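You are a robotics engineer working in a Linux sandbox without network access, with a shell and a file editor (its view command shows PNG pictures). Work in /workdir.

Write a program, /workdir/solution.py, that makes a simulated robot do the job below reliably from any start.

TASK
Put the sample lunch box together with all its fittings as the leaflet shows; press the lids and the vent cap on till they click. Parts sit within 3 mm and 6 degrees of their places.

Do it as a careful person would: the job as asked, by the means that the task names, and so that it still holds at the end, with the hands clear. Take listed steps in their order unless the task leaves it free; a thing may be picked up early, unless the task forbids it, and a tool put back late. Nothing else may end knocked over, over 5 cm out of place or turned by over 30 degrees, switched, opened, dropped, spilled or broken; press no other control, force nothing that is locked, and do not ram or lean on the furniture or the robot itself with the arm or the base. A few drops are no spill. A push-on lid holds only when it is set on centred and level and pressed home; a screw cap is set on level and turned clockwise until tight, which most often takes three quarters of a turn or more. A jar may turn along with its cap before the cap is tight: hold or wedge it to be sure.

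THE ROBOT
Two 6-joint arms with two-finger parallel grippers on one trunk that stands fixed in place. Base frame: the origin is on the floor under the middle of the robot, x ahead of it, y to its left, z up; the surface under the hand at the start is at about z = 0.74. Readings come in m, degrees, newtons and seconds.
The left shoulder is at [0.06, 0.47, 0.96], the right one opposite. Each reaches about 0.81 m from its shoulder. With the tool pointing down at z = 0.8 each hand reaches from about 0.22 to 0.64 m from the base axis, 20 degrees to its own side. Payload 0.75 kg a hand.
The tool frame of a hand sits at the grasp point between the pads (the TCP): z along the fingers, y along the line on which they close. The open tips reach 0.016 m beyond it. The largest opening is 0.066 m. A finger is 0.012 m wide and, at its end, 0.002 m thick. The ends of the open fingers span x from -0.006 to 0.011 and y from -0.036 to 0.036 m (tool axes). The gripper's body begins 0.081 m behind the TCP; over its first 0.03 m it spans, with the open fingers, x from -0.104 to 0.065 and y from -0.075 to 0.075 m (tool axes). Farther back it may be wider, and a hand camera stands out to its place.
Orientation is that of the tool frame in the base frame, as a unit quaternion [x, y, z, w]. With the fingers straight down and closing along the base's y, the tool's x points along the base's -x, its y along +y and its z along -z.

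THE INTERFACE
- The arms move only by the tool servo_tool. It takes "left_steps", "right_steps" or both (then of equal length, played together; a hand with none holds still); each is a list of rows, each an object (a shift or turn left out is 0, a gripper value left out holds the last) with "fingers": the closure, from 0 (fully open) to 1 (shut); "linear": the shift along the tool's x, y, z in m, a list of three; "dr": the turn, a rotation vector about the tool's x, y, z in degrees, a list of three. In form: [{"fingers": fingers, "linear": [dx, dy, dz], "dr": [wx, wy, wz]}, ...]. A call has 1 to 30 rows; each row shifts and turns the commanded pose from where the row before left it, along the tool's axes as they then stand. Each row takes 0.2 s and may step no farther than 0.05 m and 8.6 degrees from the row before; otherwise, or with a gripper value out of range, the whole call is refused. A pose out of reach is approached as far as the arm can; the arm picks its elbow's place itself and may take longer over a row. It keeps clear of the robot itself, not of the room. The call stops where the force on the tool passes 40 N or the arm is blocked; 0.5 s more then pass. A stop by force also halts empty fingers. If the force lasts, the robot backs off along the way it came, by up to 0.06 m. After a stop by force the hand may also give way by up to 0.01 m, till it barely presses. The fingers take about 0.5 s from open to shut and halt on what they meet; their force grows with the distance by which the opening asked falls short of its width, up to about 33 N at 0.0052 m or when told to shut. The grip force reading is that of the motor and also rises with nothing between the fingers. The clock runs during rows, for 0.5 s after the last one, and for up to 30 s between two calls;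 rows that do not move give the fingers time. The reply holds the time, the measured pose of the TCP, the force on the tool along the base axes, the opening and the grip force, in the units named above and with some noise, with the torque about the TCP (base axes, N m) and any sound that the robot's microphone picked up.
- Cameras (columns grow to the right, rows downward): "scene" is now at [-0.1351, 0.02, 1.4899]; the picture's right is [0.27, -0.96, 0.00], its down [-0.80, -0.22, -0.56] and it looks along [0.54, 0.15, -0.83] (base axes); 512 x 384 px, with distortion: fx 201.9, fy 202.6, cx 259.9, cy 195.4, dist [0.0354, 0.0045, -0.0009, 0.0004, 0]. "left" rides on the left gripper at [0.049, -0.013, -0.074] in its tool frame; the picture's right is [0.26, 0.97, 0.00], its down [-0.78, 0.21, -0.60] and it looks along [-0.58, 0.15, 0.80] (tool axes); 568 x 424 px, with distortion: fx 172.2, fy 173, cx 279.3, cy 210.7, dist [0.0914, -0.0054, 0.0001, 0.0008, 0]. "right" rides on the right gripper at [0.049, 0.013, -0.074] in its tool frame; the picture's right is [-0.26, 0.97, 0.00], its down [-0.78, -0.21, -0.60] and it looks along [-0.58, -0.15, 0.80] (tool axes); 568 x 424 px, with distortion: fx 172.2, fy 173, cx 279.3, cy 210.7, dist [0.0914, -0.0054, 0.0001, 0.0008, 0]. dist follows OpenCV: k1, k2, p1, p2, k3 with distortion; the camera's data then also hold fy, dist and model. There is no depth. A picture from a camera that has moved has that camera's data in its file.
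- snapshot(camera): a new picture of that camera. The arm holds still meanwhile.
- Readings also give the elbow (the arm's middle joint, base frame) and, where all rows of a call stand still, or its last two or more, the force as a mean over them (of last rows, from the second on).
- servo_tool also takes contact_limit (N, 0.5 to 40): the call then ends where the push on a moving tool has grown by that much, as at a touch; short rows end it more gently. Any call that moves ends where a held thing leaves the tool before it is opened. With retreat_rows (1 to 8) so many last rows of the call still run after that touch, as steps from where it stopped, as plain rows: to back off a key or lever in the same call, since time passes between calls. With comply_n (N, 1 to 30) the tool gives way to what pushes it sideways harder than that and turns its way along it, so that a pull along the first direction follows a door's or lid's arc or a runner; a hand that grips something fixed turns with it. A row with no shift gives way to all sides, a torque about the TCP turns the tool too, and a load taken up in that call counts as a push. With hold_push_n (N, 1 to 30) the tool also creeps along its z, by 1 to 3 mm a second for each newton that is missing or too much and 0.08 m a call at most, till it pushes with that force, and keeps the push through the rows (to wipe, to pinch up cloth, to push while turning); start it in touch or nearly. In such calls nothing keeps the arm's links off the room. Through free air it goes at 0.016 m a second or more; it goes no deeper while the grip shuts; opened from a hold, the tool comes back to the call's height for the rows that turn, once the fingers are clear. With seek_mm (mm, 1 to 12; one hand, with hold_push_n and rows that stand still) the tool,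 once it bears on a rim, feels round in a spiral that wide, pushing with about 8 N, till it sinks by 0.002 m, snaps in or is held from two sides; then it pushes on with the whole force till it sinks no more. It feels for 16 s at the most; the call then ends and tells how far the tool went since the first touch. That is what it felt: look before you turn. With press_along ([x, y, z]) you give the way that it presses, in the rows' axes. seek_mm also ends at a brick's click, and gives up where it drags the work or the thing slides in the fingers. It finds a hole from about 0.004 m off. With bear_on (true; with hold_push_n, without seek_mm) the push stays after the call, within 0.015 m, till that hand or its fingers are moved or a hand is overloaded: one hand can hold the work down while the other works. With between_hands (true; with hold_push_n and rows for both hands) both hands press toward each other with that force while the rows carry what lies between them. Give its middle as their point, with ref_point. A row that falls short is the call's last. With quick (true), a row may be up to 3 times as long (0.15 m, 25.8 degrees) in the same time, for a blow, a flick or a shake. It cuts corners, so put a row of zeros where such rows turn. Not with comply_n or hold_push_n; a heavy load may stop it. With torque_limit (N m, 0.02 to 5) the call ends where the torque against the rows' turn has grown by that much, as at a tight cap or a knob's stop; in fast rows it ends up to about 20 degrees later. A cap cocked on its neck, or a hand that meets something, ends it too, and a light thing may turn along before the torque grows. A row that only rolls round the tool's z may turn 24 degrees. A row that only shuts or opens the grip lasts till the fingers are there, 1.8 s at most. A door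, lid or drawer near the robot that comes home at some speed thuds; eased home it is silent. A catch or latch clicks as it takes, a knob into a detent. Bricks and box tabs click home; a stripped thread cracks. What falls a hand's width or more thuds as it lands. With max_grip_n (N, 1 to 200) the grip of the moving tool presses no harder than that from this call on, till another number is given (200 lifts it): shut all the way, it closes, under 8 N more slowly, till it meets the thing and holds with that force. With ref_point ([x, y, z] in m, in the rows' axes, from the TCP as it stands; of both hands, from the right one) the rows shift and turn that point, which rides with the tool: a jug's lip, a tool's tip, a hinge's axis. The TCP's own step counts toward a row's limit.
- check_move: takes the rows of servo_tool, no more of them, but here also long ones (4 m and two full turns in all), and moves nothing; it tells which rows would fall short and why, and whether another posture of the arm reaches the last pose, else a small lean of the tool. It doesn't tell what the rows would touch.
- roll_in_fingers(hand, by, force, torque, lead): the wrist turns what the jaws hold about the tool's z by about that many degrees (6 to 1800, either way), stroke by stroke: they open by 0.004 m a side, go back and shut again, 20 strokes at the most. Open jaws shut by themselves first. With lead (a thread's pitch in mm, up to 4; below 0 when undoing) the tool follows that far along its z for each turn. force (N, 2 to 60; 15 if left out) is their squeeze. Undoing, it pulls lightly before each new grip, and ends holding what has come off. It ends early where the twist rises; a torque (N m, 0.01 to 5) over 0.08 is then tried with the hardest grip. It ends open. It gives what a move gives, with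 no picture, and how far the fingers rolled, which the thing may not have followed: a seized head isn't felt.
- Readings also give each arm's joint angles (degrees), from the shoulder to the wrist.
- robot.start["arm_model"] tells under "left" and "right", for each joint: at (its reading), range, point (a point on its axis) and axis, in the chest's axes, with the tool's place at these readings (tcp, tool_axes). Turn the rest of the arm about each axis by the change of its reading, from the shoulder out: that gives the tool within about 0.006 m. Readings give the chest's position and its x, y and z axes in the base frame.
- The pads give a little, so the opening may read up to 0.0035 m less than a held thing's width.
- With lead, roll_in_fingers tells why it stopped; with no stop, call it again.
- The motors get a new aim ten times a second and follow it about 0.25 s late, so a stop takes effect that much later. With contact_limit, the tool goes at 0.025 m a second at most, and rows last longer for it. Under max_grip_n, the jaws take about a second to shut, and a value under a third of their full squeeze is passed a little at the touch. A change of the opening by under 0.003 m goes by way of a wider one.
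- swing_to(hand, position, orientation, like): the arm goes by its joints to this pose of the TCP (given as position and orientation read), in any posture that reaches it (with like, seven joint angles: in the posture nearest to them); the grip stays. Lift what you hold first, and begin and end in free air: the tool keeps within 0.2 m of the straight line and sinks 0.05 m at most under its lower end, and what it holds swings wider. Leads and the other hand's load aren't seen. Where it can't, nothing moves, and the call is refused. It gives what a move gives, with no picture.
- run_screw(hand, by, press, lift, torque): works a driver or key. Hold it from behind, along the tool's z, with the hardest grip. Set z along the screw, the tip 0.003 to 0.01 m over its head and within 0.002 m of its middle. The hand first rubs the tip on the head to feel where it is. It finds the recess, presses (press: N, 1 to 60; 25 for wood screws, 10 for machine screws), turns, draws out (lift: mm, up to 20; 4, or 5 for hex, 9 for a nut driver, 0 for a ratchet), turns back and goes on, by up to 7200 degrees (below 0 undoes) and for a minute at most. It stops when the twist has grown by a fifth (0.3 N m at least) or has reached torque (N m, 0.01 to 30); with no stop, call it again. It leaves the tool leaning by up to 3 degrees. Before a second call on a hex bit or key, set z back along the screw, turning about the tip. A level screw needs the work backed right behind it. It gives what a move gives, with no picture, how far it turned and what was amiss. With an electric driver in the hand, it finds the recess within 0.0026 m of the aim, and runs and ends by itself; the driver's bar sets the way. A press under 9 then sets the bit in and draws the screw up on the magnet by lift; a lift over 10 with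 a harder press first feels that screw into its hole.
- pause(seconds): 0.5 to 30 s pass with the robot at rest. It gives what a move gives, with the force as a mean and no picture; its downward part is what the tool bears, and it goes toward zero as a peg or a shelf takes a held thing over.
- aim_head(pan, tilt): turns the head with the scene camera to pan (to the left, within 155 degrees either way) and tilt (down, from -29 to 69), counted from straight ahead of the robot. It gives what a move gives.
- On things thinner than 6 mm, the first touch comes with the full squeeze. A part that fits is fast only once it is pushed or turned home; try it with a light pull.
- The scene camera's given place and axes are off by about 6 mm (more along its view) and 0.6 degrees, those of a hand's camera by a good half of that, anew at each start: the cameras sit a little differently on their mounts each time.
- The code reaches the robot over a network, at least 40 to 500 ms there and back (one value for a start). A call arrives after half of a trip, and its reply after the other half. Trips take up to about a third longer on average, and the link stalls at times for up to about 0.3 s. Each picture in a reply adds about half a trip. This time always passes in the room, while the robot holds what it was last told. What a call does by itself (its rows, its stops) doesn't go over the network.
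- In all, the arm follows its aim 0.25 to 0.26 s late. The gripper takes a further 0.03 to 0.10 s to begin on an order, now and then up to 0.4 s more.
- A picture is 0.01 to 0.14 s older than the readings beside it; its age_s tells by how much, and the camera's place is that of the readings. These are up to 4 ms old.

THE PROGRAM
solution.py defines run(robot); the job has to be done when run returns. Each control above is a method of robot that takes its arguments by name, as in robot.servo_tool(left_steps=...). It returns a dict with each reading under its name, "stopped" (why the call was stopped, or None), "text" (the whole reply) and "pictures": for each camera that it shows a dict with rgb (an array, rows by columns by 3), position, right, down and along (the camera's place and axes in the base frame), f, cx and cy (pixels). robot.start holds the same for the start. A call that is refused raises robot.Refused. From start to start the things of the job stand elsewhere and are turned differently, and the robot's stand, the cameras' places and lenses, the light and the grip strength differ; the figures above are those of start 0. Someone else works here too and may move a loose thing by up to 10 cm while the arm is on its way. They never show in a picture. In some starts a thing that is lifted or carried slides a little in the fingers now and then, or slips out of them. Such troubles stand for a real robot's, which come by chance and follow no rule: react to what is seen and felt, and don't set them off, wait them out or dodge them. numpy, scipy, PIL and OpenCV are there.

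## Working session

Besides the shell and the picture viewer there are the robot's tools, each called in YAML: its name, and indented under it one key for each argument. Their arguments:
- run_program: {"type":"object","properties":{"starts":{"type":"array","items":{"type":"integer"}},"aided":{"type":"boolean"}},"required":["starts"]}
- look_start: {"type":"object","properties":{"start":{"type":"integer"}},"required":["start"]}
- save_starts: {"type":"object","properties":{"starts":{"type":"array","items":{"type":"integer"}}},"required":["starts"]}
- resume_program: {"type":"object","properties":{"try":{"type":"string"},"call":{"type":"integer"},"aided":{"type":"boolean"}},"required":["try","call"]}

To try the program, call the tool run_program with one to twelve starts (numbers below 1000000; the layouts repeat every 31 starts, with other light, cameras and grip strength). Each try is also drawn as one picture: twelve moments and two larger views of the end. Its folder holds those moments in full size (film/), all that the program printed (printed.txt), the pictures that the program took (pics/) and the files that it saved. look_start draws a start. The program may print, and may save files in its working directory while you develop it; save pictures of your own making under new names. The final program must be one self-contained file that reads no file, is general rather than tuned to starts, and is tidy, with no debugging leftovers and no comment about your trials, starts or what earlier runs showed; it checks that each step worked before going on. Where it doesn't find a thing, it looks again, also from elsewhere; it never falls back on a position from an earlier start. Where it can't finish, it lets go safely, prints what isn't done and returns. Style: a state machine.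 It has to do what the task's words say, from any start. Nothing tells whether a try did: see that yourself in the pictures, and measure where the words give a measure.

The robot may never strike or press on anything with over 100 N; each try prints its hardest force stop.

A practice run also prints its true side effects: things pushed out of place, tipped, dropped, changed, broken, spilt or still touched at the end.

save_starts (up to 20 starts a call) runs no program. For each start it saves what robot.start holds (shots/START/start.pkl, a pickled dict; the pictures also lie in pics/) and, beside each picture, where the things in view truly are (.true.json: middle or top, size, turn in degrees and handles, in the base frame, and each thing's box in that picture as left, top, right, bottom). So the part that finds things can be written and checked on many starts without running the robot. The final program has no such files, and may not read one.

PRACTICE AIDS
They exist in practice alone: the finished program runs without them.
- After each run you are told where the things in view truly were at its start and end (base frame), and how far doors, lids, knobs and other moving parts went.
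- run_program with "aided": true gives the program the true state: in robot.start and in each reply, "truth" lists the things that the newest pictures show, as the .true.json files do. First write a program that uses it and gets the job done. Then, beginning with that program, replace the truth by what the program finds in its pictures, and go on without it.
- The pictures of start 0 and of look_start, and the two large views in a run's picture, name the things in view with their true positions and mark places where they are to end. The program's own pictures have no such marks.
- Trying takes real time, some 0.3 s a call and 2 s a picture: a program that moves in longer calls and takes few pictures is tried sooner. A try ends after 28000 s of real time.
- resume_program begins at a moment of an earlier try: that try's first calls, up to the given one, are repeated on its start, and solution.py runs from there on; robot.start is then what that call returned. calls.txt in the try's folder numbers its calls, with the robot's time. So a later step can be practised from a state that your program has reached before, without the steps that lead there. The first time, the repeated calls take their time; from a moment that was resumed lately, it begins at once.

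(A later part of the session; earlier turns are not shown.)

```bash
cd /workdir && cat src/a_geometry.py src/b_shapes.py src/c_parts.py
```

```text
"""Puts the sample lunch box together as its leaflet shows.

Lengths are in mm and angles in degrees; a pose is a 4x4 matrix. The arms read their
poses only roughly, so each one is first calibrated with its own camera, and every grasp
and every placing is then guided by fitting the outlines of the parts to its pictures.
"""
import itertools
from collections import namedtuple
from enum import Enum

import cv2
import numpy as np
from scipy.ndimage import gaussian_filter1d
from scipy.spatial import ConvexHull, cKDTree
from scipy.spatial.transform import Rotation

# ---------------------------------------------------------------- geometry

TABLE = 740.0
X, Y, Z = np.eye(3)
norm = np.linalg.norm


def unit(vectors):
    vectors = np.asarray(vectors, float)
    return vectors / (norm(vectors, axis=-1, keepdims=True) + 1e-12)


def wrap(angle):
    return (angle + 180) % 360 - 180


def turn(vector):
    """The rotation matrix of a rotation vector."""
    return cv2.Rodrigues(np.radians(np.asarray(vector, float)))[0]


def turn_vector(rotation):
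    return Rotation.from_matrix(rotation).as_rotvec(degrees=True)


def pose_of(rotation, position):
    pose = np.eye(4)
    pose[:3, :3], pose[:3, 3] = rotation, position
    return pose


def shift(x=0.0, y=0.0, z=0.0):
    return pose_of(np.eye(3), (x, y, z))


def spin(axis, angle):
    return pose_of(turn(axis * angle), 0)


def inverse(pose):
    return pose_of(pose[:3, :3].T, -pose[:3, :3].T @ pose[:3, 3])


def carry(pose, points):
    return np.asarray(points, float) @ pose[:3, :3].T + pose[:3, 3]


def from_twist(twist):
    return pose_of(turn(twist[3:]), twist[:3])


def to_twist(pose):
    return np.r_[pose[:3, 3], turn_vector(pose[:3, :3])]


def apart(a, b):
    """The distance and the angle between two poses."""
    twist = to_twist(inverse(a) @ b)
    return norm(twist[:3]), norm(twist[3:])


def between(a, b, share):
    return a @ from_twist(share * to_twist(inverse(a) @ b))


def heading(vector):
    return np.degrees(np.arctan2(vector[1], vector[0]))


def angle_between(a, b):
    return np.degrees(np.arccos(np.clip((unit(a) * unit(b)).sum(-1), -1, 1)))


def on_table(x, y, yaw=0.0):
    return pose_of(turn(Z * yaw), (x, y, TABLE))


def righting(point, skewed, straight):
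    """The small turn about a point that takes one direction to another."""
    return shift(*point) @ pose_of(turn(np.degrees(np.cross(skewed, unit(straight)))), 0) @ shift(*-point)


def cross_matrix(v):
    return np.array([[0, -v[2], v[1]], [v[2], 0, -v[0]], [-v[1], v[0], 0]])


def adjoint(pose):
    """Maps a small twist in the frame `pose` to the same motion in its parent frame."""
    rotation = pose[:3, :3]
    lever = np.radians(cross_matrix(pose[:3, 3]) @ rotation)
    return np.block([[rotation, lever], [np.zeros((3, 3)), rotation]])


def spread(*sigmas):
    return np.diag(np.square(sigmas, dtype=float))


# ---------------------------------------------------------------- shapes

class Solid:
    """A convex piece of a thing."""

    def __init__(self, corners):
        self.corners = np.array(corners, float)
        self.hull = ConvexHull(self.corners)
        planes = np.unique(self.hull.equations.round(6), axis=0)
        self.normals, self.offsets = planes[:, :3], planes[:, 3]

    def gap(self, points):
        """How far points lie outside (below zero: inside)."""
        return (points @ self.normals.T + self.offsets).max(-1)

    def depth(self, eye, points):
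        slope = (points - eye) @ self.normals.T
        slope[abs(slope) < 1e-9] = 1e-9
        at = -(self.normals @ eye + self.offsets + 0.1) / slope
        enter, leave = np.where(slope < 0, at, 0).max(1), np.where(slope > 0, at, np.inf).min(1)
        return np.where(enter < leave, enter, np.inf)

    def edges(self, pitch):
        """Samples along the edges: point, tangent and the normals of both faces."""
        rows, planes = [], self.hull.equations[:, :3]
        for face, others in enumerate(self.hull.neighbors):
            for corner, other in enumerate(others):
                if other > face and planes[face] @ planes[other] < 0.9999:
                    a, b = self.corners[np.delete(self.hull.simplices[face], corner)]
                    rows.append(edge(a, b, planes[face], planes[other], pitch))
        return np.concatenate(rows)


def edge(a, b, first, second, pitch):
    a, b = np.array(a, float), np.array(b, float)
    count = max(1, round(norm(b - a) / pitch))
    return np.array([[a + (b - a) * (i + 0.5) / count, unit(b - a), first, second] for i in range(count)])


def ring(centre, radius, count, level=Z, side=1):
    """Samples of a level circular edge whose wall faces outward (side 1) or inward (-1)."""
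    radials = [turn(Z * 360 * i / count) @ X for i in range(count)]
    return np.array([[centre + radius * out, np.cross(Z, out), level, side * out] for out in radials])


def block(xs, ys, zs):
    return Solid(list(itertools.product(xs, ys, zs)))


def loft(*sections):
    """A solid along x through the given (x, half width, bottom, top) sections."""
    return Solid([(x, y, z) for x, half, *heights in sections for y in (-half, half) for z in heights])


def drum(*levels, sides=32, middle=0.0, stretch=1.0):
    """A solid of revolution through the given (radius, height) levels."""
    angles = np.arange(sides) * 2 * np.pi / sides
    return Solid([(middle + stretch * r * np.cos(a), r * np.sin(a), z) for r, z in levels for a in angles])


COLOUR_EDGE, BRIGHT_EDGE, DARK_EDGE, PALE_EDGE, RIM_EDGE = range(5)
Outline = namedtuple("Outline", "points tangents inward kinds")


class Shape:
    """A thing's solids and the edges by which it is recognised; glossy walls mirror what is around them."""

    def __init__(self, colour, solids, edges=None, marks=(), grazing=0.2, glossy=False):
        self.colour, self.solids, self.grazing, self.glossy = colour, solids, grazing, glossy
        self.edges = np.concatenate([*(edges or [self.open_edges()]), *marks])
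        self.corners = np.concatenate([solid.corners for solid in solids])
        self.middle = (self.corners.min(0) + self.corners.max(0)) / 2
        self.radius = norm(self.corners - self.middle, axis=1).max()

    def open_edges(self):
        """The edges of the solids, without those where one solid joins another."""
        edges = np.concatenate([solid.edges(2.0) for solid in self.solids])
        for one, other in ((2, 3), (3, 2)):
            a, b = edges[:, one], edges[:, other]
            along_face = unit(a * (a * b).sum(1, keepdims=True) - b)
            edges = edges[self.gap(edges[:, 0] + 0.3 * a + 0.1 * along_face) > 0]
        return edges

    def gap(self, points):
        return np.min([solid.gap(points) for solid in self.solids], axis=0)

    def depth(self, eye, points, pose=np.eye(4)):
        """Where the rays from the eye meet this shape, with 1 at the points and infinity for a miss."""
        eye, points = carry(inverse(pose), eye), carry(inverse(pose), points)
        return np.min([solid.depth(eye, points) for solid in self.solids], axis=0)

    def outline(self, eye, up):
        """The edges that show from the eye, each with the kind of contrast to expect."""
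        points, tangents, first, second = self.edges.transpose(1, 0, 2)
        sight = unit(eye - points)
        facing_first, facing_second = (first * sight).sum(1), (second * sight).sum(1)
        border = (facing_first > 0) != (facing_second > 0)
        crease = (np.minimum(facing_first, facing_second) > self.grazing) & (abs((first - second) @ up) > 0.6)
        swap = np.where(border, facing_second > 0, second @ up > first @ up)[:, None]
        face, other = np.where(swap, second, first), np.where(swap, first, second)
        inward = np.where(border[:, None], -unit(face + other), unit(face * (face * other).sum(1, keepdims=True) - other))
        keep = np.flatnonzero(border | crease)
        depth = self.depth(eye, points[keep])
        lit, outer = (face @ up > 0.7)[keep], border[keep] & np.isinf(depth)
        if self.colour == "black":
            kinds, usable = np.full(len(keep), DARK_EDGE), outer
        elif self.glossy:
            kinds = np.where(outer, COLOUR_EDGE, RIM_EDGE)
            usable = lit | (np.maximum(facing_first, facing_second)[keep] > 0.55)
        else:
            kinds = np.where(outer, PALE_EDGE if self.colour == "white" else COLOUR_EDGE, BRIGHT_EDGE)
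            usable = lit | outer
        usable = usable & (depth >= 1)
        keep = keep[usable]
        return Outline(points[keep], tangents[keep], inward[keep], kinds[usable])


# ---------------------------------------------------------------- the hand

WIDEST, TIP = 66.0, np.array([2.9, 0, 11.5])
# Sections of a finger in the tool frame: z, both ends in x, and both faces counted from the pad.
FINGER = [(16, -1.7, 7.6, 0.0, 2.35), (-21.2, -15.1, 15.4, 3.8, 18.1), (-36, -20.4, 22, 5.25, 24.5),
          (-57.5, -28.2, 22, 7.4, 27), (-81, -28, 18, 7.4, 27)]
# The spans in x, y and z of the gripper's rail, its camera, the housing opposite and the wrist.
BODY = [((-24, 23), (-80, 80), (-100, -73)), ((23, 68), (-27, 27), (-95, -70)),
        ((-112, -30), (-25, 25), (-138, -93)), ((-45, 45), (-45, 45), (-170, -130))]


def finger_sections(side, opening):
    return np.array([[(x, side * (opening / 2 + out), z) for x, out in
                      ((back, inner), (front, inner), (front, outer), (back, outer))]
                     for z, back, front, inner, outer in FINGER])


def fingers_shape(opening):
    solids, edges = [], []
    for side in (-1, 1):
        sections = finger_sections(side, opening)
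        solids += [Solid(np.concatenate(sections[:2])), Solid(np.concatenate(sections[1:]))]
        edges += [edge(sections[0, 0], sections[3, 0], -side * Y, -X, 2.5)[1:-1],
                  edge(sections[0, 2], sections[1, 2], side * Y, X, 1.5)[1:-5],
                  edge(sections[0, 0], sections[0, 1], -side * Y, Z, 1.5)[1:-1]]
    return Shape("black", solids, edges)


def hand_points(opening):
    """Points on the surface of the fingers and of the gripper's body."""
    points = []
    for side in (-1, 1):
        sections = finger_sections(side, opening)
        rims = np.concatenate([np.linspace(a, b, count, endpoint=False)
                               for a, b, count in zip(sections, sections[1:], (9, 3, 3, 2))])
        points.append(np.linspace(rims, np.roll(rims, -1, 1), 3, endpoint=False).reshape(-1, 3))
    for spans in BODY:
        grid = np.array(list(itertools.product(*(np.linspace(a, b, (b - a) // 12 + 2) for a, b in spans))))
        points.append(grid[np.isclose(grid[..., None], spans).sum((1, 2)) >= 2])
    return np.concatenate(points)


Grasp = namedtuple("Grasp", "pose width cost")


def pinches(point, across, inward, width, sweep=50, leans=(0,), cost=0):
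    """Grasps that close along `across`, with the tips as deep as `point`, tilted in many ways."""
    grasps = []
    for side, tilt, lean in itertools.product((1, -1), range(-sweep, sweep + 1, 5), leans):
        upright = pose_of(np.c_[np.cross(side * across, inward), side * across, inward], point)
        corner = 4.5 * np.cos(np.radians(tilt)) + 4.7 * abs(np.sin(np.radians(tilt)))
        pose = upright @ shift(z=-corner) @ spin(X, lean) @ spin(Y, tilt) @ shift(*-TIP)
        grasps.append(Grasp(pose, width, cost + (tilt / 15) ** 2 + 2 * abs(lean)))
    return grasps


def squared(tool):
    """A tool pose in a thing's frame, once the pads have set the thing's walls straight between them."""
    across = tool[:3, 1]
    return righting(carry(tool, TIP), across, across * (Z if abs(across[2]) > 0.5 else X + Y)) @ tool


# ---------------------------------------------------------------- the kit

SAME = np.eye(4)
TWOFOLD = [SAME, spin(Z, 180)]
FLIPS = TWOFOLD + [shift(z=34.9) @ spin(axis, 180) for axis in (X, Y)]
ROUND = [spin(Z, angle) for angle in range(0, 360, 10)]


def upright(pose):
    return abs(pose[2, 2]) > 0.998


def resting_doubt(pose, sideways, yaw):
    """How far a thing may be from where it is thought to rest: shifts, then turns."""
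    height, tilt = (0.6, 0.35) if upright(pose) else (2.5, 3)
    return sideways, sideways, height, tilt, tilt, yaw


class Thing:
    """A thing on the table, on another thing or in a hand.

    `turns` leave it looking the same. It stands upright or has tipped over in one of the ways `tips`.
    It belongs at `seat` on `base`, which it begins to touch `lead` above that place; on its way there
    it passes the box's rim displaced by `entry`. It can be pulled along by the points `touches`.
    """

    def __init__(self, name, shape, turns=(SAME,), tips=(), grasps=(), touches=(), base=None, seat=None,
                 lead=0.0, entry=SAME, snaps=False, bulk=None, plate=False):
        self.name, self.shape, self.bulk, self.turns = name, shape, bulk or shape, np.array(turns)
        self.lies = [SAME] + [self.grounded(tip) for tip in tips]
        self.grasps, self.touches, self.plate, self.round = grasps, touches, plate, turns is ROUND
        self.base, self.seat, self.lead, self.entry, self.snaps = base, seat, lead, entry, snaps
        self.carrier = self.local = None
        self.fitted = False

    def attitudes(self):
        return [lie @ turned for lie in self.lies for turned in self.turns]

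    def grounded(self, attitude):
        middle = carry(attitude, self.shape.middle)
        lowest = carry(attitude, self.shape.corners)[:, 2].min(initial=attitude[2, 3])
        return shift(-middle[0], -middle[1], -lowest) @ attitude

    def levelled(self, pose, floor):
        """A nearly upright pose made quite upright, and set onto the floor if it is near it."""
        if not upright(pose):
            return pose
        middle = carry(pose, self.shape.middle)
        level = righting(middle, pose[:3, 2], Z * pose[2, 2]) @ pose
        standing = shift(*middle[:2], floor) @ self.grounded(level)
        return standing if apart(standing, level)[0] < 7 else level

    @property
    def placed(self):
        return self.local is not None and (not isinstance(self.carrier, Thing) or self.carrier.placed)

    @property
    def pose(self):
        return self.local if self.carrier is None else self.carrier.pose @ self.local

    @pose.setter
    def pose(self, pose):
        self.local = pose if self.carrier is None else inverse(self.carrier.pose) @ pose

    def ride(self, carrier, pose):
        self.carrier = carrier
        self.pose = pose

    @property
    def middle(self):
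        return carry(self.pose, self.shape.middle)

    @property
    def goal(self):
        return self.base.pose @ self.seat


def box_shape():
    half_x, half_y, top, wall = 94.65, 62.65, 61.8, 2.4
    solids = [block((-half_x, half_x), (-half_y, half_y), (1.4, 3)), block((86, 92.5), (-6, 6), (3, 38))]
    edges = []
    for side in (-1, 1):
        solids += [block((-half_x, half_x), (side * half_y, side * (half_y - wall)), (1.4, top)),
                   block((side * half_x, side * (half_x - wall)), (-half_y, half_y), (1.4, top))]
        solids += [block((end * 87, end * 92.5), (side * 28.7, side * 31.7), (3, 51)) for end in (-1, 1)]
        for out, half, along in ((side * Y, half_y, X * (half_x - 7)), (side * X, half_x, Y * (half_y - 7))):
            for middle, first, second in ((out * half + Z * top, Z, out), (out * (half - wall) + Z * top, Z, -out),
                                          (out * half + Z * 1.4, -Z, out)):
                edges.append(edge(middle - along, middle + along, first, second, 2.0))
        seat = np.array([51, side * 29, 9])
        edges += [ring(seat, 18.5, 36, side=-1), ring(seat, 21.4, 36)]
    return Shape("green", solids, edges)


def divider_holder():
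    return Thing("divider holder", Shape("wood", [block((-70, 70), (-42.5, 42.5), (0, 17))]), TWOFOLD)


def numeral_rack():
    foot = block((-100, 100), (-57.5, 57.5), (0, 17))
    rows = [block((x - 9, x + 9), (-51, 51), (17, 80)) for x in (-80, 0, 80)]
    return Thing("numeral rack", Shape("wood", [foot]), TWOFOLD, bulk=Shape("wood", [foot] + rows))


def grooved_divider(box):
    shape = Shape("white", [block((-59.4, 59.4), (-2, 2), (0, 35))]
                  + [block((side * 2.6, side * 4.8), (2, 7), (12, 34)) for side in (-1, 1)], grazing=0)
    grasps = []
    for x in (-40, -28, -17, 17, 28, 40):
        grasps += pinches((x, 0, 24), Y, -Z, 4, cost=abs(x) / 8)
        grasps += pinches((x, -1.7, 17.5), Z, -Y, 35) + pinches((x, 4.5, 17.5), Z, Y, 35)
    return Thing("grooved divider", shape, tips=(spin(X, 90), spin(X, -90)), grasps=grasps,
                 touches=[(x, y, 17.5) for x in (-45, 45) for y in (-2, 2)], base=box, seat=shift(8, 0, 4) @ spin(Z, 90),
                 lead=35, entry=spin(Z, 17), plate=True)


def short_divider(box):
    grasps = [grasp for x in (-30, -15, 0, 15, 30) for grasp in pinches((x, 0, 24), Y, -Z, 4, cost=abs(x) / 8)]
    grasps += [grasp for x in (-30, 30) for grasp in pinches((x, -1.7, 17.5), Z, -Y, 35)]
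    shape = Shape("yellow", [block((-48.6, 48.6), (-2, 2), (0, 34.8))], grazing=0)
    return Thing("short divider", shape, FLIPS, tips=(spin(X, 90),), grasps=grasps,
                 touches=[(x, y, 17.5) for x in (-35, 35) for y in (-2, 2)],
                 base=box, seat=shift(-42.6, 0, 4), lead=35, entry=shift(4), plate=True)


def pot(box, colour, y):
    shape = Shape(colour, [drum((17.9, 1.5), (17.9, 28))], marks=[ring(28 * Z, 16.3, 48, side=-1)], grazing=0, glossy=True)
    return Thing(colour + " pot", shape, ROUND, grasps=pinches((0, 0, 18), Y, -Z, 36), base=box,
                 seat=shift(51, y, 4), lead=5)


def pot_lid(base):
    shape = Shape(base.shape.colour, [drum((20.4, 0.3), (20.4, 10.6), (19.3, 11.6))])
    return Thing(base.name + " lid", shape, ROUND, grasps=pinches((0, 0, 3), Y, -Z, 41), touches=[(0, 0, 11.6)],
                 base=base, seat=shift(z=20), lead=8, snaps=True)


def cutlery_rest(box):
    solids = [block((-90.6, 90.6), (-28, 28), (1, 3)), block((-73, 73), (-1.2, 1.2), (3, 9))]
    for side in (-1, 1):
        solids += [block((side * 73, side * 90.6), (-28, 28), (3, 9)), block((-73, 73), (side * 25.9, side * 28), (3, 9))]
    grasps = [grasp for x in range(-75, 76, 25) for grasp in pinches((x, 0, 1.5), Y, -Z, 56, cost=abs(x) / 8)]
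    return Thing("cutlery rest", Shape("white", solids), TWOFOLD, grasps=grasps, base=box, seat=shift(z=39), lead=23)


def cutlery(name, colour, head, rest, y):
    handle = Solid([(x, side * half, z) for x in (-68.5, 10.4) for side in (-1, 1)
                    for half, z in ((4.9, 0.3), (5.95, 1.3), (5.95, 12), (4.85, 13))])
    grasps = [grasp for x in (-50, -35, -20, -5) for grasp in pinches((x, 0, 4.6), Y, -Z, 12, leans=(-10, 0, 10), cost=abs(x + 17) / 6)]
    return Thing(name, Shape(colour, [handle] + head), grasps=grasps, base=rest, seat=shift(0, y, 4), lead=5)


def box_lid(box):
    shape = Shape("green", [block((-98.6, 98.6), (-66.7, 66.7), (0.6, 8.8)), drum((20.5, 8.8), (20.5, 26)),
                            drum((4, 26), (4, 35.1), sides=12)])
    grasps = [grasp for angle in range(0, 180, 15) for grasp in pinches((0, 0, 13), turn(Z * angle) @ Y, -Z, 41, 60)]
    return Thing("box lid", shape, TWOFOLD, grasps=grasps, touches=[(-85, 0, 8.8), (85, 0, 8.8)],
                 base=box, seat=shift(z=55), lead=7, snaps=True)


def vent_cap(lid):
    shape = Shape("red", [drum((9.85, 0.3), (9.85, 15), (8.75, 16))])
    return Thing("vent cap", shape, ROUND, grasps=pinches((0, 0, 5), Y, -Z, 20), base=lid, seat=shift(z=26), lead=9,
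                 snaps=True)


def fittings(box):
    """The parts that go into and onto the box, in the leaflet's order."""
    pots = [pot(box, "orange", -29), pot(box, "purple", 29)]
    rest, lid = cutlery_rest(box), box_lid(box)
    spoon = cutlery("spoon", "blue", [loft((10.4, 5.1, 1, 11.3), (38, 4, 1, 5.5)), drum(
        (5.7, 1), (11.35, 6), (11.35, 7), sides=20, middle=51.2, stretch=1.65)], rest, -13.6)
    fork = cutlery("fork", "pink", [loft((10.4, 5.2, 1, 11.9), (33.2, 4.2, 1, 5.2)), loft(
        (33.2, 4.2, 1, 5.2), (42.6, 10.2, 1, 5.2), (70.1, 10.2, 1, 5.2))], rest, 13.6)
    return [grooved_divider(box), short_divider(box), *pots, *map(pot_lid, pots), rest, spoon, fork, lid, vent_cap(lid)]
```

```bash
cd /workdir && cat src/d_vision.py src/f_arm.py
```

```text
# ---------------------------------------------------------------- pictures

# Colours as shares of the table top's red, green and blue, which takes out a camera's cast.
COLOURS = {name: np.array(value, np.float32) for name, value in {
    "table": (1.0, 1.0, 1.0), "white": (1.28, 1.34, 1.44), "wood": (0.88, 0.73, 0.60),
    "green": (0.75, 0.97, 0.94), "orange": (1.25, 0.68, 0.29), "purple": (0.70, 0.54, 1.02),
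    "yellow": (1.0, 0.89, 0.38), "pink": (1.22, 0.75, 0.96), "blue": (0.54, 0.88, 1.35),
    "red": (1.04, 0.26, 0.25), "black": (0.25, 0.26, 0.28)}.items()}

RAIL_ROWS = 32
Fit = namedtuple("Fit", "pose support count covariance")


def sample(image, pixels, method=cv2.INTER_LINEAR):
    """The image's values at an array of (column, row) places."""
    grid = np.asarray(pixels, np.float32)
    flat = grid.reshape(-1, grid.shape[-2], 2)
    values = cv2.remap(image, flat[..., 0], flat[..., 1], method, borderMode=cv2.BORDER_REPLICATE)
    return values.reshape(grid.shape[:-1] + image.shape[2:])


def off_colour(rgb, colour):
    """What is left of pixels when every shade of one colour is taken out."""
    colour = unit(colour).astype(np.float32)
    return norm(rgb - (rgb @ colour)[..., None] * colour, axis=-1)


def camera_pose(picture):
    left, _, right = np.linalg.svd(np.array([picture["right"], picture["down"], picture["along"]], float).T)
    return pose_of(left @ right, 1000 * np.array(picture["position"]))


class View:
    """One picture with its lens, its camera's pose and what stands in its way."""

    def __init__(self, picture, pose, tint, blinds=()):
        self.picture, self.pose, self.tint = picture, pose, tint
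        self.focal = np.array([picture["f"], picture.get("fy", picture["f"])])
        self.centre = np.array([picture["cx"], picture["cy"]]) - 0.5
        self.distortion = np.array(picture.get("dist", np.zeros(5)), float)
        self.rgb = (np.asarray(picture["rgb"]) / tint).astype(np.float32)
        self.size = np.array(self.rgb.shape[1::-1])
        self.masked = np.zeros(self.rgb.shape[:2], np.uint8)
        self.masked[-RAIL_ROWS:] = 1
        for shape, place in blinds:
            self.masked |= self.silhouette(shape, place, 3)

    def likeness(self, name):
        """How much each pixel looks like a colour, from 0 to 1."""
        rgb = cv2.GaussianBlur(self.rgb, (0, 0), 0.7) + 0.02
        hue, wanted = unit(rgb) - unit(np.ones(3)), unit(COLOURS[name]) - unit(np.ones(3))
        depth = hue @ wanted / (wanted @ wanted)
        stray = norm(hue - depth[..., None] * wanted, axis=-1) / (0.3 * norm(wanted) * depth.clip(0.7) + 0.012)
        likeness = np.clip((depth - 0.3) / 0.4, 0, 1) * np.exp(-stray ** 2)
        if name in ("white", "wood"):
            likeness *= np.clip((1.9 - depth) / 0.5, 0, 1)
        if name == "white":
            likeness *= np.clip((rgb[..., 2] - 0.7) / 0.4, 0, 1)
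        if name == "yellow":
            likeness *= 1 - self.likeness("wood")
        return likeness.astype(np.float32)

    def project(self, points):
        """The pixels of points given in the camera's frame."""
        flat = np.clip(points[..., :2] / np.maximum(points[..., 2:], 1e-3), -2.2, 2.2)
        x, y = flat[..., 0], flat[..., 1]
        k1, k2, p1, p2, _ = self.distortion
        r2 = x * x + y * y
        gain = 1 + r2 * (k1 + k2 * r2) + 2 * (p1 * y + p2 * x)
        return np.stack([x * gain + p2 * r2, y * gain + p1 * r2], -1) * self.focal + self.centre

    def pixels(self, points):
        return self.project(carry(inverse(self.pose), points))

    def rays(self, pixels):
        lens = np.array([[self.focal[0], 0, self.centre[0]], [0, self.focal[1], self.centre[1]], [0, 0, 1]])
        pixels = np.asarray(pixels, float).reshape(-1, 1, 2)
        flat = cv2.undistortPointsIter(pixels, lens, self.distortion, None, None, (3, 30, 1e-6))[:, 0]
        return np.c_[flat, np.ones(len(flat))] @ self.pose[:3, :3].T

    def shows(self, pixels):
        inside = ((pixels > 3) & (pixels < self.size - 4)).all(-1)
        whole = np.clip(pixels, 0, self.size - 1).round().astype(int)
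        return inside & (self.masked[whole[..., 1], whole[..., 0]] == 0)

    def silhouette(self, shape, pose, grow=0):
        mask = np.zeros_like(self.masked)
        for solid in shape.solids:
            points = carry(inverse(self.pose) @ pose, solid.corners)
            flat = (points[:, :2] / np.maximum(points[:, 2:], 3)).astype(np.float32)
            rim = cv2.convexHull(flat)[:, 0]
            rim = np.concatenate(np.linspace(rim, np.roll(rim, -1, 0), 8, endpoint=False, axis=1))
            cv2.fillPoly(mask, [self.project(np.c_[rim, np.ones(len(rim))]).round().astype(np.int32)], 1)
        return cv2.dilate(mask, np.ones((2 * grow + 1,) * 2, np.uint8)) if grow else mask


class Matcher:
    """Fits a shape's pose to the edges in one view."""

    def __init__(self, view, shape, others=()):
        self.view, self.shape = view, shape
        self.others = others
        self.colour = COLOURS[shape.colour]

    def visible(self, pose):
        """The outline's points that show, with their pixels, outward normals and kinds."""
        view, eye = self.view, self.view.pose[:3, 3]
        outline = self.shape.outline(carry(inverse(pose), eye), pose[2, :3])
        points = carry(pose, outline.points)
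        pixels = view.pixels(points)
        along = view.pixels(points + 0.1 * outline.tangents @ pose[:3, :3].T) - pixels
        inward = view.pixels(points + 0.1 * outline.inward @ pose[:3, :3].T) - pixels
        normals = unit(along[:, ::-1] * (1, -1))
        normals *= -np.sign((normals * inward).sum(1, keepdims=True))
        keep = view.shows(pixels)
        for shape, place in self.others:
            for reach in (-1.5, 1.5):
                beside = points[keep] + reach * outline.inward[keep] @ pose[:3, :3].T
                depth = shape.depth(eye, beside, place)
                alike = shape.colour == self.shape.colour and outline.kinds[keep] != BRIGHT_EDGE
                keep[keep] = np.where(alike, np.isinf(depth), depth >= 1)
        keep = np.flatnonzero(keep)
        cells = np.c_[pixels[keep] // 2.5, normals[keep].round()]
        keep = keep[np.unique(cells, axis=0, return_index=True)[1]]
        return outline.points[keep], pixels[keep], normals[keep], outline.kinds[keep]

    def edge_offsets(self, pixels, normals, kinds, reach):
        """How far along each normal the picture's edge lies, and how clear it is (0 to 1)."""
        steps = np.arange(-reach - 2, reach + 2.1, 0.5)
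        sideways = normals[:, ::-1] * (1, -1)
        line = pixels[:, None] + steps[:, None] * normals[:, None]
        profile = np.mean([sample(self.view.rgb, line + k * sideways[:, None], cv2.INTER_CUBIC)
                           for k in (-1.5, -0.5, 0.5, 1.5)], axis=0)
        slope = 2 * gaussian_filter1d(profile, 1.3, axis=1, order=1)
        foreign = 2 * gaussian_filter1d(off_colour(profile, self.colour), 1.5, axis=1, order=1)
        vivid = off_colour(np.ones(3, np.float32), self.colour)
        bright = -slope.mean(2) / 0.07
        warming = gaussian_filter1d(slope[..., 0] - 0.89 * slope[..., 2], 1.5, axis=1)
        pale = np.max([bright, norm(slope, axis=2) / 0.17, np.tanh(warming / 0.022)], axis=0)
        fading = -slope @ unit(self.colour - self.colour.mean())
        coloured = np.maximum(foreign / (0.02 + 0.1 * vivid), 0.6 * np.tanh(fading / (0.02 + 0.1 * vivid)))
        response = np.choose(kinds[:, None], [coloured, bright, -0.7 * bright, pale, np.maximum(coloured, bright)])
        peaks = np.zeros_like(response)
        middle = response[:, 1:-1]
        peaks[:, 1:-1] = np.where((middle >= response[:, :-2]) & (middle > response[:, 2:]), middle.clip(0), 0)
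        peaks *= abs(steps) <= reach
        best = (peaks * np.exp(-(steps / reach) ** 2)).argmax(1).clip(1, len(steps) - 2)
        rows = np.arange(len(pixels))
        before, at, after = (response[rows, best + k] for k in (-1, 0, 1))
        offsets = steps[best] + 0.5 * np.clip(0.5 * (before - after) / (before - 2 * at + after - 1e-9), -1, 1)
        return offsets, np.clip(1.5 * peaks[rows, best] - 0.3, 0, 1)

    def jacobian(self, pose, points, normals):
        seen = inverse(self.view.pose) @ pose
        base = self.view.project(carry(seen, points))
        moved = [self.view.project(carry(seen @ from_twist(0.01 * step), points)) for step in np.eye(6)]
        return np.stack([((pixels - base) * normals).sum(1) / 0.01 for pixels in moved], 1)

    def search(self, guess, covariance, tries=4):
        """Likely poses within the covariance, by a random search from coarse to fine."""
        points, pixels, normals, kinds = self.visible(guess)
        if len(points) < 8:
            return []
        jacobian = self.jacobian(guess, points, normals)
        doubt = np.sqrt(np.median(((jacobian @ covariance) * jacobian).sum(1)))
        random = np.random.default_rng(0)
        chosen = random.permutation(len(points))[:140]
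        low = np.maximum(pixels.min(0) - 4 * doubt - 10, 0).astype(int)
        high = np.minimum(pixels.max(0) + 4 * doubt + 10, self.view.size).astype(int)
        points, normals, kinds = points[chosen], normals[chosen], kinds[chosen]
        window = np.s_[low[1]:high[1], low[0]:high[0]]
        rgb = cv2.GaussianBlur(self.view.rgb[window], (0, 0), 0.7)
        vivid = off_colour(unit(np.ones(3)), self.colour)
        foreign = np.minimum(off_colour(rgb, self.colour) / (norm(rgb, axis=2) + 0.05) / max(vivid, 0.1), 1)
        layers = np.dstack([foreign, 2.5 * np.log(rgb.mean(2) + 0.2)]).astype(np.float32)
        clear = 1.0 - self.view.masked[window].astype(np.float32)
        seen, root = inverse(self.view.pose) @ guess, np.linalg.cholesky(covariance)
        draws = random.normal(size=(1200, 6)) * 1.2
        for blur in np.geomspace(np.clip(0.6 * doubt, 1.2, 7), 0.9, 5):
            weight = cv2.GaussianBlur(clear, (0, 0), blur)[..., None] + 1e-3
            soft = cv2.GaussianBlur(layers * clear[..., None], (0, 0), blur) / weight
            slopes = np.stack([cv2.Sobel(soft, -1, 1, 0), cv2.Sobel(soft, -1, 0, 1)], -1) * (np.hypot(blur, 1) / 8)
            slopes *= clear[..., None, None] / (norm(slopes, axis=-1, keepdims=True) + 0.12)
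            slopes[[0, -1]] = slopes[:, [0, -1]] = 0
            twists = draws @ root.T
            turned = points @ Rotation.from_rotvec(twists[:, 3:], degrees=True).as_matrix().transpose(0, 2, 1)
            spots = self.view.project(carry(seen, turned + twists[:, None, :3])).round().astype(int)
            spots = np.clip(spots - low, 0, high - low - 1)
            hue, light = (slopes[spots[..., 1], spots[..., 0]] * normals[:, None]).sum(-1).transpose(2, 0, 1)
            pale = np.max([0.8 * hue, -light, 0.5 * light], axis=0)
            rise = np.choose(kinds, [hue, -light, light, pale, np.maximum(hue, -light)])
            best = draws[np.argsort(0.003 * (draws ** 2).sum(1) - rise.clip(-0.1).mean(1))[:30]]
            draws = np.r_[best, best[random.integers(0, 30, 450)]
                          + random.multivariate_normal(np.zeros(6), 0.4 * np.cov(best.T), 450)]
        return [guess @ from_twist(root @ draw) for draw in best[:5 * tries:5]]

    def refine(self, pose, guess, covariance, reaches=(3.5, 2.5, 1.5)):
        """The pose near `pose` that best suits both the edges and the guess."""
        stiffness = np.linalg.inv(covariance)
        for reach in reaches:
            points, pixels, normals, kinds = self.visible(pose)
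            if len(points) < 8:
                return Fit(guess, 0.0, 0, covariance)
            offsets, clearness = self.edge_offsets(pixels, normals, kinds, reach)
            jacobian, strayed = self.jacobian(pose, points, normals), to_twist(inverse(guess) @ pose)
            trust = clearness * np.where(kinds == BRIGHT_EDGE, 0.6, 1) / (0.3 + 0.003 * len(points))
            step = np.zeros(6)
            for scale in np.geomspace(reach, max(0.2 * reach, 0.45), 6):
                weights = trust / (1 + ((offsets - jacobian @ step) / scale) ** 2) ** 2
                information = jacobian.T @ (jacobian * weights[:, None]) + stiffness
                step = np.linalg.solve(information, jacobian.T @ (weights * offsets) - stiffness @ strayed)
            pose = pose @ from_twist(step)
        agreement = np.minimum(2 * clearness, 1) * np.exp(-0.5 * ((offsets - jacobian @ step) / 0.7) ** 2)
        return Fit(pose, agreement.mean(), len(points), np.linalg.inv(information))

    def fit(self, guess, covariance, tries=1, enough=0.66):
        """The best fit within the covariance; further tries begin elsewhere in it, till the support is enough."""
        stiffness, fits = np.linalg.inv(covariance), []

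        def merit(fit):
            strayed = to_twist(inverse(guess) @ fit.pose)
            return fit.support * min(2 * fit.count / (fits[0].count + 1), 1) - 0.004 * strayed @ stiffness @ strayed

        twists = np.random.default_rng(0).multivariate_normal(np.zeros(6), 1.5 * covariance, tries)
        for index, twist in enumerate(twists):
            start, width = (guess @ from_twist(twist), 0.4) if index else (guess, 1)
            fits += [self.refine(pose, guess, covariance) for pose in [start] + self.search(start, width * covariance, 2)]
            if max(map(merit, fits)) > enough:
                break
        return max(fits, key=merit)


# ---------------------------------------------------------------- the arms

class Trouble(Exception):
    """A step has not worked."""


class Lost(Trouble):
    """A thing is not where it was thought to be."""

    def __init__(self, thing):
        super().__init__(f"the {thing.name} is not where it was")
        self.thing = thing


class Halted(Trouble):
    """The robot has ended a move early."""


class Arm:
    """Moves one arm by true poses, making up for its joints' offsets and friction."""

    STIFFNESS = np.radians([90, 265, 227, 100, 100, 50])
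    LEAST_STEPS = np.array([0.04, 0.06, 0.05, 0.12, 0.08, 0.25])

    def __init__(self, robot, side):
        self.robot, self.side = robot, side
        self.linkage = Linkage(robot.start["arm_model"][side], robot.start["chest position"])
        self.outward = np.sign(self.linkage.shoulder[1])
        self.offsets, self.flange = np.zeros(6), SAME
        self.learned = np.zeros((2, 6))
        self.command = self.load = self.hold = None
        self.tint = np.full(3, 150.0)
        self.anchored, self.clicks = False, 0
        self.read(robot.start)
        self.given_mount = inverse(self.pose) @ camera_pose(robot.start["pictures"][side])
        self.mount = self.given_mount

    def read(self, reply):
        side = self.side
        rough = self.linkage.signed(np.array(reply[side + "_joint angles"]))
        tool = self.linkage.tool(rough)
        rotation = Rotation.from_quat(reply[side + "_orientation"]).as_matrix()
        miss = np.r_[1000 * np.array(reply[side + "_position"]) - tool[:3, 3], turn_vector(rotation @ tool[:3, :3].T)]
        jacobian = self.linkage.jacobian(rough)
        self.angles = rough + np.linalg.solve(jacobian.T @ jacobian + 4 * np.eye(6), jacobian.T @ miss)
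        self.opening = 1000 * reply[side + "_grip_width"]
        self.clicks += any(word in reply["text"] for word in ("snap", "click"))

    @property
    def pose(self):
        return self.pose_at(self.angles)

    def pose_at(self, angles):
        return self.linkage.tool(angles + self.offsets) @ self.flange

    def angles_for(self, poses):
        return self.linkage.angles(poses @ inverse(self.flange)) - self.offsets

    def look(self):
        picture = self.robot.snapshot(camera=self.side)["pictures"][self.side]
        self.angles = self.angles_in(picture)
        return self.view_of(picture, self.opening)

    def angles_in(self, picture):
        return self.linkage.angles(camera_pose(picture) @ inverse(self.given_mount))

    def view_of(self, picture, opening):
        tool = self.pose_at(self.angles_in(picture))
        return View(picture, tool @ self.mount, self.tint, [(fingers_shape(opening), tool)])

    def resting_command(self, angles):
        return self.linkage.tool(angles - self.linkage.lags(angles).mean(0))

    def swing(self, angles):
        """A move by the joints, after which the command is known exactly."""
        command = self.resting_command(angles)
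        self.read(self.robot.swing_to(hand=self.side, position=(command[:3, 3] / 1000).tolist(),
                                      orientation=Rotation.from_matrix(command[:3, :3]).as_quat().tolist()))
        self.command, self.anchored = command, True

    def send(self, commands, opening=None):
        """Plays commanded poses as rows, in the whole steps of 0.1 mm and 0.01 degrees that the robot takes."""
        rows = []
        for goal in commands:
            for left in range(int(max(np.array(apart(self.command, goal)) / (48, 8.4))) + 1, 0, -1):
                twist = to_twist(inverse(self.command) @ goal) / left
                twist = np.r_[twist[:3].round(1), twist[3:].round(2)]
                rows.append({"linear": (twist[:3] / 1000).tolist(), "dr": twist[3:].tolist()})
                self.command = self.command @ from_twist(twist)
        if opening is not None:
            rows[0]["fingers"] = float(np.clip(1 - opening / WIDEST, 0, 1))
        for first in range(0, len(rows), 30):
            reply = self.robot.servo_tool(**{self.side + "_steps": rows[first:first + 30]})
            self.read(reply)
            if reply["stopped"] or "short by" in reply["text"]:
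                self.command, self.anchored = self.resting_command(self.angles), False
                raise Halted(f"the {self.side} arm was halted")

    def note_hold(self):
        """Takes the way the load now sits in the fingers as the way it is held."""
        self.hold = self.hold._replace(pose=inverse(self.load.local))

    def forearm(self, angles):
        """Points around the link from the elbow to the wrist."""
        elbow, wrist = self.linkage.frames(angles)[2][2:4]
        return (np.linspace(elbow, wrist, 14)[:, None] + 35 * np.r_[np.eye(3), -np.eye(3)]).reshape(-1, 3)

    def grip(self, opening):
        self.send([self.command], opening)

    def relax(self):
        """Puts the command in the middle of the joints' friction, where they don't creep."""
        self.send([self.resting_command(self.angles)])

    def bend(self, angles, force):
        """How far the command must lie beyond the joints for the hand to bear down with a force."""
        return -force * np.degrees(self.linkage.jacobian(angles)[2]) / 1000 / self.STIFFNESS

    def follow(self, path, opening=None, force=0.0):
        """Goes through joint angles, one row each, and learns from where the joints come to rest."""
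        commands, before = [], self.angles
        for angles in np.clip(path, Linkage.LOW - 3, Linkage.HIGH + 3):
            lags = self.linkage.lags(angles) + self.learned
            rising = np.clip(0.5 + (angles - before) * len(path) / self.LEAST_STEPS, 0, 1)
            commands.append(angles - lags[0] * (1 - rising) - lags[1] * rising + self.bend(angles, force))
            before = angles
        self.send(map(self.linkage.tool, commands + commands[-1:]), opening)
        miss = np.clip(self.angles - before, -0.25, 0.25)
        self.learned = np.clip(self.learned + 0.2 * miss * np.array([rising == 0, rising == 1]), -0.6, 0.6)

    def line(self, *goals, pace=20.0, touching=False, **options):
        """Goes straight from pose to pose, by `pace` mm a row; a move that may touch teaches nothing."""
        path, learned = [], self.learned
        for start, goal in zip((self.pose, *goals), goals):
            distance, angle = apart(start, goal)
            path += [between(start, goal, share) for share in eased(int(max(distance, 5 * angle) / pace) + 2)]
        path = self.angles_for(np.array(path))
        if abs(np.diff([self.angles, *path], axis=0)).max() > 25 or abs(path - self.angles).max() > 80:
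            raise Trouble(f"the {self.side} arm can't go straight there")
        self.follow(self.steadied(path), **options)
        if touching:
            self.learned = learned

    def steadied(self, path):
        """Lets the wrist, which has little friction, stand in for large joints that would barely move."""
        jacobian, kept, standins = self.linkage.jacobian(path[-1]), [0, 1, 2, 5], [1, 3, 4, 5]
        for joint in (0, 2, 1):
            if joint == 1:
                kept, standins = [0, 1, 5], [3, 4, 5]
            swap = -np.eye(6)[joint]
            swap[standins] = np.linalg.solve(jacobian[np.ix_(kept, standins)], jacobian[kept, joint])
            changes = np.outer(path[:, joint] - self.angles[joint], swap)
            if norm(changes @ jacobian.T, axis=1).max() < 1:
                path = path + changes
        return path

    def short_of(self, goal, way=Z):
        """How far the fingertips lie from a pose, along a direction."""
        return (carry(self.pose, TIP) - carry(goal, TIP)) @ way

    def push(self, force):
        """Bears down on what the hand touches, for a moment."""
        start, bend = self.angles - self.linkage.lags(self.angles).mean(0), self.bend(self.angles, force)
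        self.send(self.linkage.tool(start + share * bend) for share in (0.3, 0.55, 0.75, 0.9, 1, 1, 1))
        self.relax()


def views_of(shots):
    return [arm.view_of(picture, WIDEST) for arm, picture in shots]


def eased(count):
    shares = np.linspace(0, 1, count + 1)[1:]
    return (shares + np.sin(shares * np.pi / 2) ** 2) / 2
```

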